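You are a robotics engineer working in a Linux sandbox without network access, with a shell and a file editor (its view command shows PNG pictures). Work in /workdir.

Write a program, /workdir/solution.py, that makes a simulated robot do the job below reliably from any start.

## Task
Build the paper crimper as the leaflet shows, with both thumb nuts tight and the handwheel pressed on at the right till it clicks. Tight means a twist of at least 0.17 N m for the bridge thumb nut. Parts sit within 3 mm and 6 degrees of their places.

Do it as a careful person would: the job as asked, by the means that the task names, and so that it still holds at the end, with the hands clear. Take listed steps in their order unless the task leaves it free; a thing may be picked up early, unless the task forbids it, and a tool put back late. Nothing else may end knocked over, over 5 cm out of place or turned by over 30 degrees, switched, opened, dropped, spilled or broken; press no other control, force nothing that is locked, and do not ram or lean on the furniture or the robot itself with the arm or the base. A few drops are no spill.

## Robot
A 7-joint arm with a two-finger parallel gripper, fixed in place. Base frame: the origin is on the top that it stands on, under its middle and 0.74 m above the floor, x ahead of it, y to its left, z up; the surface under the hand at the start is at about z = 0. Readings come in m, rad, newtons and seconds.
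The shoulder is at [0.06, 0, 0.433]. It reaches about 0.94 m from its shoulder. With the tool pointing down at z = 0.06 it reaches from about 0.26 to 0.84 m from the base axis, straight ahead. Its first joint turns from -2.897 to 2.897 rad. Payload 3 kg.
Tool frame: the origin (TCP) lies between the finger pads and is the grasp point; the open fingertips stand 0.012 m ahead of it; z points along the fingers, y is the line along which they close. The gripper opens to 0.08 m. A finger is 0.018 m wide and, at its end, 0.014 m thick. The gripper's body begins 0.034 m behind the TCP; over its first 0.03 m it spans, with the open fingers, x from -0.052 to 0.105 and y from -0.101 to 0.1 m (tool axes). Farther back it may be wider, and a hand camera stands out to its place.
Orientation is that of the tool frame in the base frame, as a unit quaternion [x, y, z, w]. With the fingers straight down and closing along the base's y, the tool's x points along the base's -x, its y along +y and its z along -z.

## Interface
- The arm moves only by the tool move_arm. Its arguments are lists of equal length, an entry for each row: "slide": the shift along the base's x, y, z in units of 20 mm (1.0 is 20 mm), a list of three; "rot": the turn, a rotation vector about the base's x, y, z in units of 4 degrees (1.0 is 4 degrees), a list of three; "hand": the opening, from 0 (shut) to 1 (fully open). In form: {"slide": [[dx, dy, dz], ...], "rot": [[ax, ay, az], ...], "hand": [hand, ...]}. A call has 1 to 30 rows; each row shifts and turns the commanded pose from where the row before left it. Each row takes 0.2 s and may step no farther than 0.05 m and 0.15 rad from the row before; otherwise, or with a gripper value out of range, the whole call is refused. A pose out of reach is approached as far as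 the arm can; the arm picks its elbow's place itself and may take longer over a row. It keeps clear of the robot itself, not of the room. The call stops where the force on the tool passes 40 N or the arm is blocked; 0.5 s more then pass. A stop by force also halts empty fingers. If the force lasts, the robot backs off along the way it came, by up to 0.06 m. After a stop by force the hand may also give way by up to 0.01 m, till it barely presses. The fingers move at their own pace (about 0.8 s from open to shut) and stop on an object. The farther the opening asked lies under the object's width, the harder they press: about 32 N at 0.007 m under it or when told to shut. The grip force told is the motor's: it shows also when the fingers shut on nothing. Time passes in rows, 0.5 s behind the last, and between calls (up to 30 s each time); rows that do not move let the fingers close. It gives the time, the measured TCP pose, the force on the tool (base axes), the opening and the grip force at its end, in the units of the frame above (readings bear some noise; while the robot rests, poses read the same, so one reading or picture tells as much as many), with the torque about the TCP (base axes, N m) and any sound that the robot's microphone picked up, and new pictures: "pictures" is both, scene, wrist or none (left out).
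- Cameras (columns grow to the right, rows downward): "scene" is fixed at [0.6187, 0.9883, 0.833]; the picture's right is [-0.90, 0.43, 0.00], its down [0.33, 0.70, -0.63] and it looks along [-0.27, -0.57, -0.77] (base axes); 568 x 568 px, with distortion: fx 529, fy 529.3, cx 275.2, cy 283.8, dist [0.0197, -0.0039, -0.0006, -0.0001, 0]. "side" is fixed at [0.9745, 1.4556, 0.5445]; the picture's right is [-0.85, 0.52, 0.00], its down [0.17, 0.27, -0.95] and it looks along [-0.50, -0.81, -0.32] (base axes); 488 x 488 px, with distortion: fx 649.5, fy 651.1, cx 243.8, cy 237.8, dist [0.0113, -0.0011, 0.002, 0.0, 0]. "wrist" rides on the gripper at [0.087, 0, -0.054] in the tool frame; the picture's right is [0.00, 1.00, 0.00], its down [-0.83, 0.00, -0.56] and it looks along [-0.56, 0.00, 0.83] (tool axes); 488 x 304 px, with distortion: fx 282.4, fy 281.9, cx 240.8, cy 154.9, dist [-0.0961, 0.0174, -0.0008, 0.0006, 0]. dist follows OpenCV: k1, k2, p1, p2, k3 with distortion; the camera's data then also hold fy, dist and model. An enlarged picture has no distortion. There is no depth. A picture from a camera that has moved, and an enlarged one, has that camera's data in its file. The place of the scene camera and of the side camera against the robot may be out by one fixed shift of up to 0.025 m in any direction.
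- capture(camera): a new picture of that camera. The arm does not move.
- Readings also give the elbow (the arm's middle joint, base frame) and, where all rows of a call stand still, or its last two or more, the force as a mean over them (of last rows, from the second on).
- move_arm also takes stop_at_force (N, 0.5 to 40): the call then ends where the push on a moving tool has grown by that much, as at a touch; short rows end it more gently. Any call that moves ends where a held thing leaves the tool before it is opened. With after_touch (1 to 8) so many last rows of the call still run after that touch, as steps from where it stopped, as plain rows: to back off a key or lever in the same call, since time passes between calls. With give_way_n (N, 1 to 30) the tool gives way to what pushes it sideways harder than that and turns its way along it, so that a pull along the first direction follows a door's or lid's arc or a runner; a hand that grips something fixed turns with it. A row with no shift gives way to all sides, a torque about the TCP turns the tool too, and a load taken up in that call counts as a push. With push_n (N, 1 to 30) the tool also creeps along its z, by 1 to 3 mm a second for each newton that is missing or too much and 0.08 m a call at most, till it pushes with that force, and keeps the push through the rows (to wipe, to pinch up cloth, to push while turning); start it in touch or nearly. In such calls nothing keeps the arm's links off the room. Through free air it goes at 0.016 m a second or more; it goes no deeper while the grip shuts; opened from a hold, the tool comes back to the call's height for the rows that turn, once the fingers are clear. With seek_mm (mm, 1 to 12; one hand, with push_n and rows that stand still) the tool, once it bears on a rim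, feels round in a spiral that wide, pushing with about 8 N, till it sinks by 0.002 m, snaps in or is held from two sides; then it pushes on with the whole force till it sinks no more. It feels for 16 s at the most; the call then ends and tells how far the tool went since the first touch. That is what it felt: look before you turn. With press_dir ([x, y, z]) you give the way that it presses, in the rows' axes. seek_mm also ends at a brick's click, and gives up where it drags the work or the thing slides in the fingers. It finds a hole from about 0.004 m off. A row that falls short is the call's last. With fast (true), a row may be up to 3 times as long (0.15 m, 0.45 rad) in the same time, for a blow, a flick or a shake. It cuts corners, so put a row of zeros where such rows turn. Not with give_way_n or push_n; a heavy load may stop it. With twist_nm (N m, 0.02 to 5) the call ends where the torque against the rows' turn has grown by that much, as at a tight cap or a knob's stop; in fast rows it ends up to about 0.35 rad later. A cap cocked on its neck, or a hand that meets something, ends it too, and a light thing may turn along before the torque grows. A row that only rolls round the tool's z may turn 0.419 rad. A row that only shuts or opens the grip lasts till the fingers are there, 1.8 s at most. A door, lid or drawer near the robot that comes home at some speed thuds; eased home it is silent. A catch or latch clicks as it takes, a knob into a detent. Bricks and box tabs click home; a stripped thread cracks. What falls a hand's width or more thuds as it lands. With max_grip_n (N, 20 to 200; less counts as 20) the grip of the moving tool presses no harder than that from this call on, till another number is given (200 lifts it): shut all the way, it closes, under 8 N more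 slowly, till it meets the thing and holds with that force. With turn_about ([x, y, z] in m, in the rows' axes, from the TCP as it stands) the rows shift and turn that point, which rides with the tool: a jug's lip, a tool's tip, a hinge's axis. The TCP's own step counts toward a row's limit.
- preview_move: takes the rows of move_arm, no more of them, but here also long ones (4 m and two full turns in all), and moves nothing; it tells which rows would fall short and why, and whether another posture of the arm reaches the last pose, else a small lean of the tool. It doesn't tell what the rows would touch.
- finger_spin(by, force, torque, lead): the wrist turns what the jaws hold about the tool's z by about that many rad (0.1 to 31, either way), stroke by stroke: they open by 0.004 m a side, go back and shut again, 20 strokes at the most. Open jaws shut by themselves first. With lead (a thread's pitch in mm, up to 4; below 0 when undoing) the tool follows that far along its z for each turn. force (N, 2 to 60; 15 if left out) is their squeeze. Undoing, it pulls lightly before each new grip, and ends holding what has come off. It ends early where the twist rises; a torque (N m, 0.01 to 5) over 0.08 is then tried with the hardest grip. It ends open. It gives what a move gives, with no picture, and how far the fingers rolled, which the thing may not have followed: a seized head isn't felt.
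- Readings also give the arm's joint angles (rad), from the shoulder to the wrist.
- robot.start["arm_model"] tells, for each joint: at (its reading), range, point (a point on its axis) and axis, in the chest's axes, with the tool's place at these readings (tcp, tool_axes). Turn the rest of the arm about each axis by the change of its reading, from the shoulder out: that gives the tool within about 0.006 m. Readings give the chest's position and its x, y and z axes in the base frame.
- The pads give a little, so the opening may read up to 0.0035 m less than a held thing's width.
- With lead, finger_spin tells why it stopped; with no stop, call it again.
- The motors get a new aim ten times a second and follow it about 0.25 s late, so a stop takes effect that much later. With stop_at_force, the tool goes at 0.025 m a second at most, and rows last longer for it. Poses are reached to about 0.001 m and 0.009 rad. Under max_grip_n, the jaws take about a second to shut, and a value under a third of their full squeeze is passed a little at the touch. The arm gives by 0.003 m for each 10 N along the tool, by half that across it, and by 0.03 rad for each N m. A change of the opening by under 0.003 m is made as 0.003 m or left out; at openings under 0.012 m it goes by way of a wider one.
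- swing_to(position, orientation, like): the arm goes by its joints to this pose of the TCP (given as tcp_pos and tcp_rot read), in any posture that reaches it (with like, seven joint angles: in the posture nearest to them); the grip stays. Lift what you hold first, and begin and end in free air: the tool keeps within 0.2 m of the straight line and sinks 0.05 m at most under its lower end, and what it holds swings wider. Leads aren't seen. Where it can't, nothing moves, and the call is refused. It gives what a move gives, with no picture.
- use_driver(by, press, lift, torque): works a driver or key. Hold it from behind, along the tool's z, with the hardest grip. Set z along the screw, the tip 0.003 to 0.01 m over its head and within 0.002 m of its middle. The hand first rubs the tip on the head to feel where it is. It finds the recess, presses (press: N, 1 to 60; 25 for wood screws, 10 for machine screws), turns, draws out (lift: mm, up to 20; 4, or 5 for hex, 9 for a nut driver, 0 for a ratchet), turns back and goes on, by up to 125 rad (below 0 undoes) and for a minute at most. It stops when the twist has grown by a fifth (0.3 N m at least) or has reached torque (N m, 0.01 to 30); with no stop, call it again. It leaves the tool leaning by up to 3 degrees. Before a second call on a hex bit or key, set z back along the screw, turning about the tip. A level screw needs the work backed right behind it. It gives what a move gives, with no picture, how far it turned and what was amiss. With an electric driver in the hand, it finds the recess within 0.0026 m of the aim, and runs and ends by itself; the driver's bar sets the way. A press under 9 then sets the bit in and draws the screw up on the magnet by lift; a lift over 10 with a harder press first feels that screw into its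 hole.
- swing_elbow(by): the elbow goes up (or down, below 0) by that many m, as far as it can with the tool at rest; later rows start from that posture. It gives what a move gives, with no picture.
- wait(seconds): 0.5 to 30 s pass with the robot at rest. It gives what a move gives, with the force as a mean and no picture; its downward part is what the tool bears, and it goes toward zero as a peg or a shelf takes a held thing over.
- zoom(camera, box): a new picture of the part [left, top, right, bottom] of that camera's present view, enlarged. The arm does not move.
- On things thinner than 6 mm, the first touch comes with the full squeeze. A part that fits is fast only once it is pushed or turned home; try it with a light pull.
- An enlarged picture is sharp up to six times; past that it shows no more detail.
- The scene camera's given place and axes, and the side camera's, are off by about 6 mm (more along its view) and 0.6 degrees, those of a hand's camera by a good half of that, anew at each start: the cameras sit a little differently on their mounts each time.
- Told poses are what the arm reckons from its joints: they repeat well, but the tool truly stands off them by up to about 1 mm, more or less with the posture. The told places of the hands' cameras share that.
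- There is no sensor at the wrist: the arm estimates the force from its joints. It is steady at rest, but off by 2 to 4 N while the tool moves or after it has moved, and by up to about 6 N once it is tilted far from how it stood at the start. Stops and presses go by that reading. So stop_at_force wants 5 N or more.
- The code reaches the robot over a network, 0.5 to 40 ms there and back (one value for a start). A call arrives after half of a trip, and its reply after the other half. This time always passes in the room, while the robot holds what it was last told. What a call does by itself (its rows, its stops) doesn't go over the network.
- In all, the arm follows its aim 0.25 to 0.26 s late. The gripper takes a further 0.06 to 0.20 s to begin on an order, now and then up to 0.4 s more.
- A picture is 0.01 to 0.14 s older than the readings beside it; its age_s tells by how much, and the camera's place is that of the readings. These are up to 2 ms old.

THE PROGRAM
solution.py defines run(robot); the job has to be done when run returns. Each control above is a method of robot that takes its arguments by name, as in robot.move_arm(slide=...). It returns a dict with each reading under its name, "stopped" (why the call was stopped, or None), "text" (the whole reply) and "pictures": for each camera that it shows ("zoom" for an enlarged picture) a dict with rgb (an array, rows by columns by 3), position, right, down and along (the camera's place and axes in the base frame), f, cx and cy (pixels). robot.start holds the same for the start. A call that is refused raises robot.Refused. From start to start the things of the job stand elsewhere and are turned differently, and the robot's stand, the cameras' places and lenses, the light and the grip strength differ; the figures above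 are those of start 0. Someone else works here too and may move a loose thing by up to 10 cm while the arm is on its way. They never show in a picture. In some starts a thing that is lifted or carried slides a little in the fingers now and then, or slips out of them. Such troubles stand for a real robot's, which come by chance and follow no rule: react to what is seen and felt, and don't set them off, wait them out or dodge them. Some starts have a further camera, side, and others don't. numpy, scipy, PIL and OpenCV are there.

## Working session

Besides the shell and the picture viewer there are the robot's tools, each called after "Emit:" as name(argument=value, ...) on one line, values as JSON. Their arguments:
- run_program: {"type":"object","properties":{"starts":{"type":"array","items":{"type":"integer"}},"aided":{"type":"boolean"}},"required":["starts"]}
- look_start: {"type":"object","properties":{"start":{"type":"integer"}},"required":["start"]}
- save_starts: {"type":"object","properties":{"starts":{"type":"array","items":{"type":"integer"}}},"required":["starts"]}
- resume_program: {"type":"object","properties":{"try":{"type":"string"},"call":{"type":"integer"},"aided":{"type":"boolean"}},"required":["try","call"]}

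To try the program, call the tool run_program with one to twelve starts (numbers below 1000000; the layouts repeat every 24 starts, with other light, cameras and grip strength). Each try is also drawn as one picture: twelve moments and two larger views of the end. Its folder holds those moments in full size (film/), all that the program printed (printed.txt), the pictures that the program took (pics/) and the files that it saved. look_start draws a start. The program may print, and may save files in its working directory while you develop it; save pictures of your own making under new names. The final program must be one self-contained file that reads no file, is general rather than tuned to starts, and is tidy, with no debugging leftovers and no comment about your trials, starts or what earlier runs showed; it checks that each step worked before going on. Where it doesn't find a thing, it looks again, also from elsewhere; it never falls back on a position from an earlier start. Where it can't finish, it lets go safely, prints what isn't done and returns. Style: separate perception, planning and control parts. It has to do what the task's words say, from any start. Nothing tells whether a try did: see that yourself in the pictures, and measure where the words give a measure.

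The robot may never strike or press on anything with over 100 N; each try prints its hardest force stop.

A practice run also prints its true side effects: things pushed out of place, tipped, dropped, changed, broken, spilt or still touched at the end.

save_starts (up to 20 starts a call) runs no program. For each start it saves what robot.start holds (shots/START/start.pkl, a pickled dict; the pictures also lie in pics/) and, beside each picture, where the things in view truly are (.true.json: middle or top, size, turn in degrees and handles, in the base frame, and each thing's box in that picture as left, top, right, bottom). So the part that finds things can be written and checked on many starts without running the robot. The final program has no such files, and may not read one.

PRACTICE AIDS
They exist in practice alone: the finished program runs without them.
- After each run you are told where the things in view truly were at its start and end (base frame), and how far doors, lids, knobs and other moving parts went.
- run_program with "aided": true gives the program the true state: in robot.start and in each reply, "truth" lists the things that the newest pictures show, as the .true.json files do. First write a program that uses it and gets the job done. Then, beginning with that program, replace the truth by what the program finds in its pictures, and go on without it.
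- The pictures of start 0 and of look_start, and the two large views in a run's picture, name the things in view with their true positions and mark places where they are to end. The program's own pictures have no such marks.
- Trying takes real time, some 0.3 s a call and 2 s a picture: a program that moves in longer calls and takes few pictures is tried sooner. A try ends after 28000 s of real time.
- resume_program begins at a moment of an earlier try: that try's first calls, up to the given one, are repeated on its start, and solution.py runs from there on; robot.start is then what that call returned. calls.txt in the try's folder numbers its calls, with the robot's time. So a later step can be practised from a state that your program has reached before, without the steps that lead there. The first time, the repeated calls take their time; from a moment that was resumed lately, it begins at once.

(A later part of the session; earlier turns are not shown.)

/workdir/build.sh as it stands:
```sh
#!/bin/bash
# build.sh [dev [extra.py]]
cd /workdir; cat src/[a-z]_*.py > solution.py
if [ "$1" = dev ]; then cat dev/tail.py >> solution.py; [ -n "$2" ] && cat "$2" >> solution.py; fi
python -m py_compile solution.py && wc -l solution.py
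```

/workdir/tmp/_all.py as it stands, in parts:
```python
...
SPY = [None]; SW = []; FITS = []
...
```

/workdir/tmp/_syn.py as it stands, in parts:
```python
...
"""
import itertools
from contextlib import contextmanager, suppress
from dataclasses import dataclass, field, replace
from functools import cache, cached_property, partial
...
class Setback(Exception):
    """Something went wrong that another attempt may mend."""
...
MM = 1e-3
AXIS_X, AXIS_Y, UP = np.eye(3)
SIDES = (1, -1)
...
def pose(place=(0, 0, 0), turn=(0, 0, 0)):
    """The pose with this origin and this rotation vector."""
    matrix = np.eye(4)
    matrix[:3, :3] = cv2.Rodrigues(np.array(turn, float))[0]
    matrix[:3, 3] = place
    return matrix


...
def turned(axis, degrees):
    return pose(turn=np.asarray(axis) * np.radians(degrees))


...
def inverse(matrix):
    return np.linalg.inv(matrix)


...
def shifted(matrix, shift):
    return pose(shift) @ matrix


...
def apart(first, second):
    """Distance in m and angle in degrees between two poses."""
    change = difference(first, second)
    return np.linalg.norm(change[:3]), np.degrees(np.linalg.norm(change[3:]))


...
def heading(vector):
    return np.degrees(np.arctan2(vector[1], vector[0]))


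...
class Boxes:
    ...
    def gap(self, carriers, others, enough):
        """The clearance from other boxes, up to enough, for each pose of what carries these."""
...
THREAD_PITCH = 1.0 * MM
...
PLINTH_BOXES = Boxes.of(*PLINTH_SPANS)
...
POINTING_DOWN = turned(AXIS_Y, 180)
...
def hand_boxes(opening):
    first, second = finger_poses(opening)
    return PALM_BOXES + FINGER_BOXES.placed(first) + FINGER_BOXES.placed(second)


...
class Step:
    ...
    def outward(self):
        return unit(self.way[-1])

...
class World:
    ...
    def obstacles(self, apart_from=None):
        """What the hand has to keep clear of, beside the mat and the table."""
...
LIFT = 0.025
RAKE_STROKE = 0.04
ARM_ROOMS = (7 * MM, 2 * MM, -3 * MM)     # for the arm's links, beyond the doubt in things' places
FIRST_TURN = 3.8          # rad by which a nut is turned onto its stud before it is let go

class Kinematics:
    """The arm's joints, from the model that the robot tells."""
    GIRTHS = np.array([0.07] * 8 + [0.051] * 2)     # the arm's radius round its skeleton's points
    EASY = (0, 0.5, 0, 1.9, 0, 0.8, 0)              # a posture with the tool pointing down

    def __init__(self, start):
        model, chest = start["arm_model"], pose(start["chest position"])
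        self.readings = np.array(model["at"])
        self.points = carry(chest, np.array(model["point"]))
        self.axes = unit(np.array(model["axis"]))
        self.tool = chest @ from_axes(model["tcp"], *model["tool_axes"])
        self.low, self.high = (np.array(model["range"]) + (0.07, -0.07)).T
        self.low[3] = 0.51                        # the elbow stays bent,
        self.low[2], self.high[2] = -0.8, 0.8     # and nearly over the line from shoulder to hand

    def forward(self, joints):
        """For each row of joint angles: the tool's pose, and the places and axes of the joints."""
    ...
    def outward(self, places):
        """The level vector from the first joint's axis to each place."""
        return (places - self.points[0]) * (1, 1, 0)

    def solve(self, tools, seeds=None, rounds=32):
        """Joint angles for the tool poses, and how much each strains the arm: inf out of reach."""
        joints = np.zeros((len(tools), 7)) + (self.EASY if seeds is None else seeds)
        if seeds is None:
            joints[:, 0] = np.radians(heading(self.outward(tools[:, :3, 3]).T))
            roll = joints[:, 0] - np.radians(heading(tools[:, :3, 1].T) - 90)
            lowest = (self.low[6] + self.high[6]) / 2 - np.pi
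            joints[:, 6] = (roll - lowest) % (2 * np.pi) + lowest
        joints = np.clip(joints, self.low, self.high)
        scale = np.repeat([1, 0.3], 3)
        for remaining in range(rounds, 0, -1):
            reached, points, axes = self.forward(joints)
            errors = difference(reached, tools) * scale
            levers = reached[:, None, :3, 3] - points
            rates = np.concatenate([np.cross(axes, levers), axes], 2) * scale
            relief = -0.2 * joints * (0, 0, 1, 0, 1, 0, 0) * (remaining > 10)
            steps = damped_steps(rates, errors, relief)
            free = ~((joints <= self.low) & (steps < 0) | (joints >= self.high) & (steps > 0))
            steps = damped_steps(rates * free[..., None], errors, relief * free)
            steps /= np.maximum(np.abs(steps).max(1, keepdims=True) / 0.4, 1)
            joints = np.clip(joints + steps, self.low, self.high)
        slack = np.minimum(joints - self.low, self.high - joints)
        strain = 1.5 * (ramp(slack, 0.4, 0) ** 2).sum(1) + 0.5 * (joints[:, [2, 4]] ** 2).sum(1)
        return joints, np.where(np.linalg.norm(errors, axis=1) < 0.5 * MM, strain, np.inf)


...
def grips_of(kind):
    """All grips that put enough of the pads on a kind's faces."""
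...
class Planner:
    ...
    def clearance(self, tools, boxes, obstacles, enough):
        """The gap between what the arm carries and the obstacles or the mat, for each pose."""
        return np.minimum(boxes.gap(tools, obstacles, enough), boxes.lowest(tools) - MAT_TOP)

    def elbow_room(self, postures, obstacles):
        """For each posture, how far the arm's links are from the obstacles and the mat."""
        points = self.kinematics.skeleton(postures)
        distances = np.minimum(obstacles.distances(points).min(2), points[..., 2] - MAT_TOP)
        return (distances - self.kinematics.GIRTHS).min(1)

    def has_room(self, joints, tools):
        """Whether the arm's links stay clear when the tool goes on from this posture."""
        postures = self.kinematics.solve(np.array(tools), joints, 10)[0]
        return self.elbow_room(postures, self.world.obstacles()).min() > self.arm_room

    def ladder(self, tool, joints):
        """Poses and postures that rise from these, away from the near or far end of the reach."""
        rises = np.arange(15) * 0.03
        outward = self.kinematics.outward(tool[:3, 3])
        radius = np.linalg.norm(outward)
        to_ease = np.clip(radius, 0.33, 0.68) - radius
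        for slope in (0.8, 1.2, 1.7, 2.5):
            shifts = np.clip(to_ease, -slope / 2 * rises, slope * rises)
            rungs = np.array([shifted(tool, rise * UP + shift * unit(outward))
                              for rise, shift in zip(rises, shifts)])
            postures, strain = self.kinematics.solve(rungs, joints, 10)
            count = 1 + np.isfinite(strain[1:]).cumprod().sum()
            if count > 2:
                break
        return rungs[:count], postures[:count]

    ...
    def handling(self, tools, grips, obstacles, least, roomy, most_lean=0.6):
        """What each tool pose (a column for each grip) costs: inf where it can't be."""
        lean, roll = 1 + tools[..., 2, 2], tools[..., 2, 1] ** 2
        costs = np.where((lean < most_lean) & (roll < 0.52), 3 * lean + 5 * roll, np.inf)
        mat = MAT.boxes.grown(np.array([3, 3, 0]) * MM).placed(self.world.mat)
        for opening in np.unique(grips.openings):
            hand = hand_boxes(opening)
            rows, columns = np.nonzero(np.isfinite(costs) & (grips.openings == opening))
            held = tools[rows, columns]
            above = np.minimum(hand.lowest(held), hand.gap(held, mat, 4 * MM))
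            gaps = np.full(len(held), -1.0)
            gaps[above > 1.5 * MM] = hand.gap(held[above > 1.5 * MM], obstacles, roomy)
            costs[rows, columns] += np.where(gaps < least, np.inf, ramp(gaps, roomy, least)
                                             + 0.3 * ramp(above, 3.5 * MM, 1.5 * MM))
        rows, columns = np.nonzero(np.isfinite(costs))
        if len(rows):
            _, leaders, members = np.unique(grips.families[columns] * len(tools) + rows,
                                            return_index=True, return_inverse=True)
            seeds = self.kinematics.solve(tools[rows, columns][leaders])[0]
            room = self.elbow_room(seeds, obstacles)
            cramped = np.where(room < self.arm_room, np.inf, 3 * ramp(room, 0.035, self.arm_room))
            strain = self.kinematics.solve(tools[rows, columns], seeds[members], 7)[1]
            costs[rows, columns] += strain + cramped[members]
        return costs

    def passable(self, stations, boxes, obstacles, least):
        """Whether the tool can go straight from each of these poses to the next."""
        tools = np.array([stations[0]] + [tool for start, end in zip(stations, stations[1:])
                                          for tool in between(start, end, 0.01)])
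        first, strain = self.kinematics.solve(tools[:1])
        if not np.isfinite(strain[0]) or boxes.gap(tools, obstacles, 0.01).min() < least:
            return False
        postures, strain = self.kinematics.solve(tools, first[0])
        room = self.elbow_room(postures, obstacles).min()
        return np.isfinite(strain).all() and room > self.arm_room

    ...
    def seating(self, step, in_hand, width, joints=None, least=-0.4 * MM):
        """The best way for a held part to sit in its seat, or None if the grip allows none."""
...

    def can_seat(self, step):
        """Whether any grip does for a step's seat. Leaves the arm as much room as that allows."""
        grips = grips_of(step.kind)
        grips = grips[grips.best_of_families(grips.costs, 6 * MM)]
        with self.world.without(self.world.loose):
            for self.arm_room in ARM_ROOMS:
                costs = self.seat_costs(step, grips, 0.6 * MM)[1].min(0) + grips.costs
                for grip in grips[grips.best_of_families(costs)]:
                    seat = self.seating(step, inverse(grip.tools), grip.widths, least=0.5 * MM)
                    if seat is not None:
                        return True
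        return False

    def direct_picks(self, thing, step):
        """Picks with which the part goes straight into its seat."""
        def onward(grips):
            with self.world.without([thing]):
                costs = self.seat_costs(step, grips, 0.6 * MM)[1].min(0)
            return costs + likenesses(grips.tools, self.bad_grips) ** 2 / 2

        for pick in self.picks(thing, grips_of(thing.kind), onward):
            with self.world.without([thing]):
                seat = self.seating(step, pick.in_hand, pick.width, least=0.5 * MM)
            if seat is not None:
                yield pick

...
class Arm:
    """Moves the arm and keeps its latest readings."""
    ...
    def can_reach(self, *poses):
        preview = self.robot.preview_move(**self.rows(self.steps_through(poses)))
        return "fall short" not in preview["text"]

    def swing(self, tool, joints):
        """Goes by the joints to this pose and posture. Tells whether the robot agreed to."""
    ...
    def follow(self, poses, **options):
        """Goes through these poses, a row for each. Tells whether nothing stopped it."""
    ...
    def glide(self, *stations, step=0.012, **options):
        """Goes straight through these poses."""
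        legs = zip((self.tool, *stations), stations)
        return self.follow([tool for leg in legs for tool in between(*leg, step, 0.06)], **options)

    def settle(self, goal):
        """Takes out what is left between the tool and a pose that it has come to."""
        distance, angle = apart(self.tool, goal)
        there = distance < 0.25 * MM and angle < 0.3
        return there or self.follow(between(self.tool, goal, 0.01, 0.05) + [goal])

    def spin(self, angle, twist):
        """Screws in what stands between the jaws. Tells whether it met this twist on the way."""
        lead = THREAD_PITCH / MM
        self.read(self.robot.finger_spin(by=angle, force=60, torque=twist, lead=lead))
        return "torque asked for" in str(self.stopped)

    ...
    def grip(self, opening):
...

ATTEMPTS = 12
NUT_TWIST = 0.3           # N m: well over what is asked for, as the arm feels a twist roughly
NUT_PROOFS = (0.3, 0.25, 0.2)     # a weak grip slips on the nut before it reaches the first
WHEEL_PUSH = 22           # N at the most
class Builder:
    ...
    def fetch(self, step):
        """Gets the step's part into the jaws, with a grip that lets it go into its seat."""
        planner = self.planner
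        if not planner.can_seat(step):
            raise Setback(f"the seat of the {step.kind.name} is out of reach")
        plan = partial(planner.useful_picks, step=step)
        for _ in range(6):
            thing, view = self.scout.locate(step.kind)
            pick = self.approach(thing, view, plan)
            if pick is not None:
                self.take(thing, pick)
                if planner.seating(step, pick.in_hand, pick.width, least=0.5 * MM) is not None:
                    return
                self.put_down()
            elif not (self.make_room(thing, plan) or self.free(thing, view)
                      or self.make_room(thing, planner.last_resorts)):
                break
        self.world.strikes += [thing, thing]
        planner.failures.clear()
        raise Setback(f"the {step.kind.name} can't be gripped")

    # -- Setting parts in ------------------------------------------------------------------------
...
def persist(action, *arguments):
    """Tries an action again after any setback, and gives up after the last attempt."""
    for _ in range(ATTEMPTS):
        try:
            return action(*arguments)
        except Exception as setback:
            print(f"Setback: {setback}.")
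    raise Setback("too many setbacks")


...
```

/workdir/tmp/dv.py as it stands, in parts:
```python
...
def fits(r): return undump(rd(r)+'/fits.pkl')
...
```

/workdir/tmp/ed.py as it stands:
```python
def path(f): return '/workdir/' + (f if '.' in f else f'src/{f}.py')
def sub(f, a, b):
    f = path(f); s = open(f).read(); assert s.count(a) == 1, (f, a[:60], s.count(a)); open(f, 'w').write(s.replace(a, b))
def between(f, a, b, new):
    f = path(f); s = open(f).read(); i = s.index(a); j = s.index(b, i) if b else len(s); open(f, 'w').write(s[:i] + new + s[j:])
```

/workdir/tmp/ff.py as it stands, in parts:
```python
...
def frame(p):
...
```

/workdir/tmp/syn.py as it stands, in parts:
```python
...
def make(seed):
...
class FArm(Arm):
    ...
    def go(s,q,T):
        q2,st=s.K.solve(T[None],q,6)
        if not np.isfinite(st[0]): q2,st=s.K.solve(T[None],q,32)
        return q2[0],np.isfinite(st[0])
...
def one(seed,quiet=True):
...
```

```bash
cd /workdir/tmp && cat > t6.py <<'EOF'
from syn import *
start,W,i=make(1002); P=Planner(start,W); K=P.kinematics
print(np.round(start['arm_model']['range'],2).tolist())
ob=PLINTH_BOXES
for z in (0.03,0.125,0.16):
  for r in (.28,.26,.24,.22,.20,.18):
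    T=pose((.06,0,0))@turned(UP,-45)@pose((r,0,z))@POINTING_DOWN
    q0,s0=K.solve(T[None]); out=f"z{z} r{r} plain {s0[0]:.1f}"
    for q5 in (1.3,2.0,2.5):
        seed=np.array([-.785,.3,0,2.8,q5,0.,0]); 
        Tq=K.forward(seed[None])[0][0]; seed[6]+=np.radians((heading(Tq[:3,1])-heading(T[:3,1])+180)%360-180)
        q,s=K.solve(T[None],seed,10); q,s=K.solve(T[None],q,10)
        out+=f" | {s[0]:.1f} e{P.elbow_room(q,ob)[0]*1e3:.0f} {np.round(q[0,1:6],1)}"
    print(out)
EOF
python t6.py
```

```text
[[-2.86, 2.86], [-1.73, 1.73], [-2.86, 2.86], [0.1, 3.04], [-2.86, 2.86], [-0.58, 3.12], [-3.65, 2.08]]
z0.03 r0.28 plain 1.5 | 2.6 e161 [ 0.7 -0.1  2.5  2.3  0.1] | 2.9 e161 [ 0.7 -0.   2.5  2.4  0. ] | 4.0 e161 [ 0.7  0.   2.4  2.6 -0. ]
z0.03 r0.26 plain 2.2 | 2.8 e150 [ 0.7 -0.1  2.5  2.4  0.1] | 3.1 e158 [ 0.7 -0.1  2.5  2.5  0.1] | 4.2 e161 [ 0.7 -0.   2.5  2.7  0. ]
z0.03 r0.24 plain inf | 3.0 e134 [ 0.7 -0.2  2.6  2.4  0.2] | 3.4 e141 [ 0.7 -0.1  2.6  2.5  0.1] | 4.5 e150 [ 0.7 -0.1  2.5  2.7  0.1]
z0.03 r0.22 plain inf | 3.4 e119 [ 0.7 -0.2  2.6  2.5  0.2] | 3.7 e124 [ 0.7 -0.1  2.6  2.6  0.2] | 4.8 e131 [ 0.7 -0.1  2.6  2.7  0.1]
z0.03 r0.2 plain inf | 3.8 e102 [ 0.7 -0.2  2.7  2.6  0.3] | 4.2 e107 [ 0.7 -0.2  2.7  2.6  0.2] | 5.2 e113 [ 0.7 -0.1  2.6  2.8  0.2]
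z0.03 r0.18 plain inf | 4.3 e86 [ 0.7 -0.2  2.7  2.6  0.3] | 4.7 e90 [ 0.7 -0.2  2.7  2.7  0.3] | 5.6 e94 [ 0.7 -0.1  2.7  2.8  0.2]
z0.125 r0.28 plain 1.8 | 1.8 e85 [ 0.3  0.1  2.9  1.3 -0. ] | 3.9 e140 [ 0.5  0.8  2.7  1.8 -0.3] | 3.2 e180 [ 0.4  0.4  2.6  2.4 -0.2]
z0.125 r0.26 plain 2.4 | 2.1 e90 [ 0.3  0.2  2.9  1.6 -0.1] | 2.5 e123 [ 0.4  0.5  2.8  1.9 -0.2] | 3.3 e163 [ 0.4  0.3  2.6  2.5 -0.2]
z0.125 r0.24 plain inf | 2.6 e100 [ 0.3  0.2  2.8  1.9 -0.1] | 2.7 e115 [ 0.3  0.3  2.8  2.1 -0.1] | 3.6 e145 [ 0.3  0.2  2.7  2.5 -0.1]
z0.125 r0.22 plain inf | 3.0 e99 [ 0.3  0.1  2.8  2.1 -0. ] | 3.1 e106 [ 0.3  0.2  2.8  2.2 -0.1] | 4.0 e127 [ 0.3  0.2  2.7  2.6 -0.1]
z0.125 r0.2 plain 3.5 | 3.5 e90 [ 0.3  0.   2.9  2.3 -0. ] | 3.6 e96 [ 0.3  0.1  2.8  2.4 -0. ] | 4.5 e110 [ 0.3  0.1  2.8  2.6 -0.1]
z0.125 r0.18 plain 4.1 | 4.0 e78 [ 0.3 -0.1  2.9  2.4  0. ] | 4.1 e83 [ 0.3 -0.   2.9  2.5  0. ] | 5.2 e92 [ 0.3  0.   2.8  2.7 -0. ]
z0.16 r0.28 plain inf | inf e68 [ 0.2 -0.8  3.   1.1  0.1] | inf e68 [ 0.2 -0.8  3.   1.1  0.1] | 4.4 e187 [ 0.3  0.6  2.6  2.5 -0.3]
z0.16 r0.26 plain inf | inf e69 [ 0.2 -0.8  3.   1.3  0.1] | inf e69 [ 0.2 -0.8  3.   1.3  0.1] | 4.3 e169 [ 0.3  0.6  2.6  2.5 -0.3]
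z0.16 r0.24 plain inf | 5.1 e139 [ 0.3  0.8  2.8  2.3 -0.3] | 5.1 e139 [ 0.3  0.8  2.8  2.3 -0.3] | 4.4 e151 [ 0.3  0.6  2.7  2.6 -0.3]
z0.16 r0.22 plain inf | 5.3 e120 [ 0.2  0.8  2.8  2.3 -0.2] | 5.3 e120 [ 0.2  0.8  2.8  2.3 -0.2] | 4.7 e133 [ 0.2  0.5  2.8  2.6 -0.2]
z0.16 r0.2 plain inf | 5.6 e102 [ 0.2  0.8  2.9  2.4 -0.2] | 5.6 e102 [ 0.2  0.8  2.9  2.4 -0.2] | 5.1 e115 [ 0.2  0.5  2.8  2.7 -0.2]
z0.16 r0.18 plain inf | 6.0 e85 [ 0.1  0.8  2.9  2.4 -0.1] | 6.0 e85 [ 0.1  0.8  2.9  2.4 -0.1] | 5.6 e97 [ 0.1  0.5  2.9  2.7 -0.2]
```

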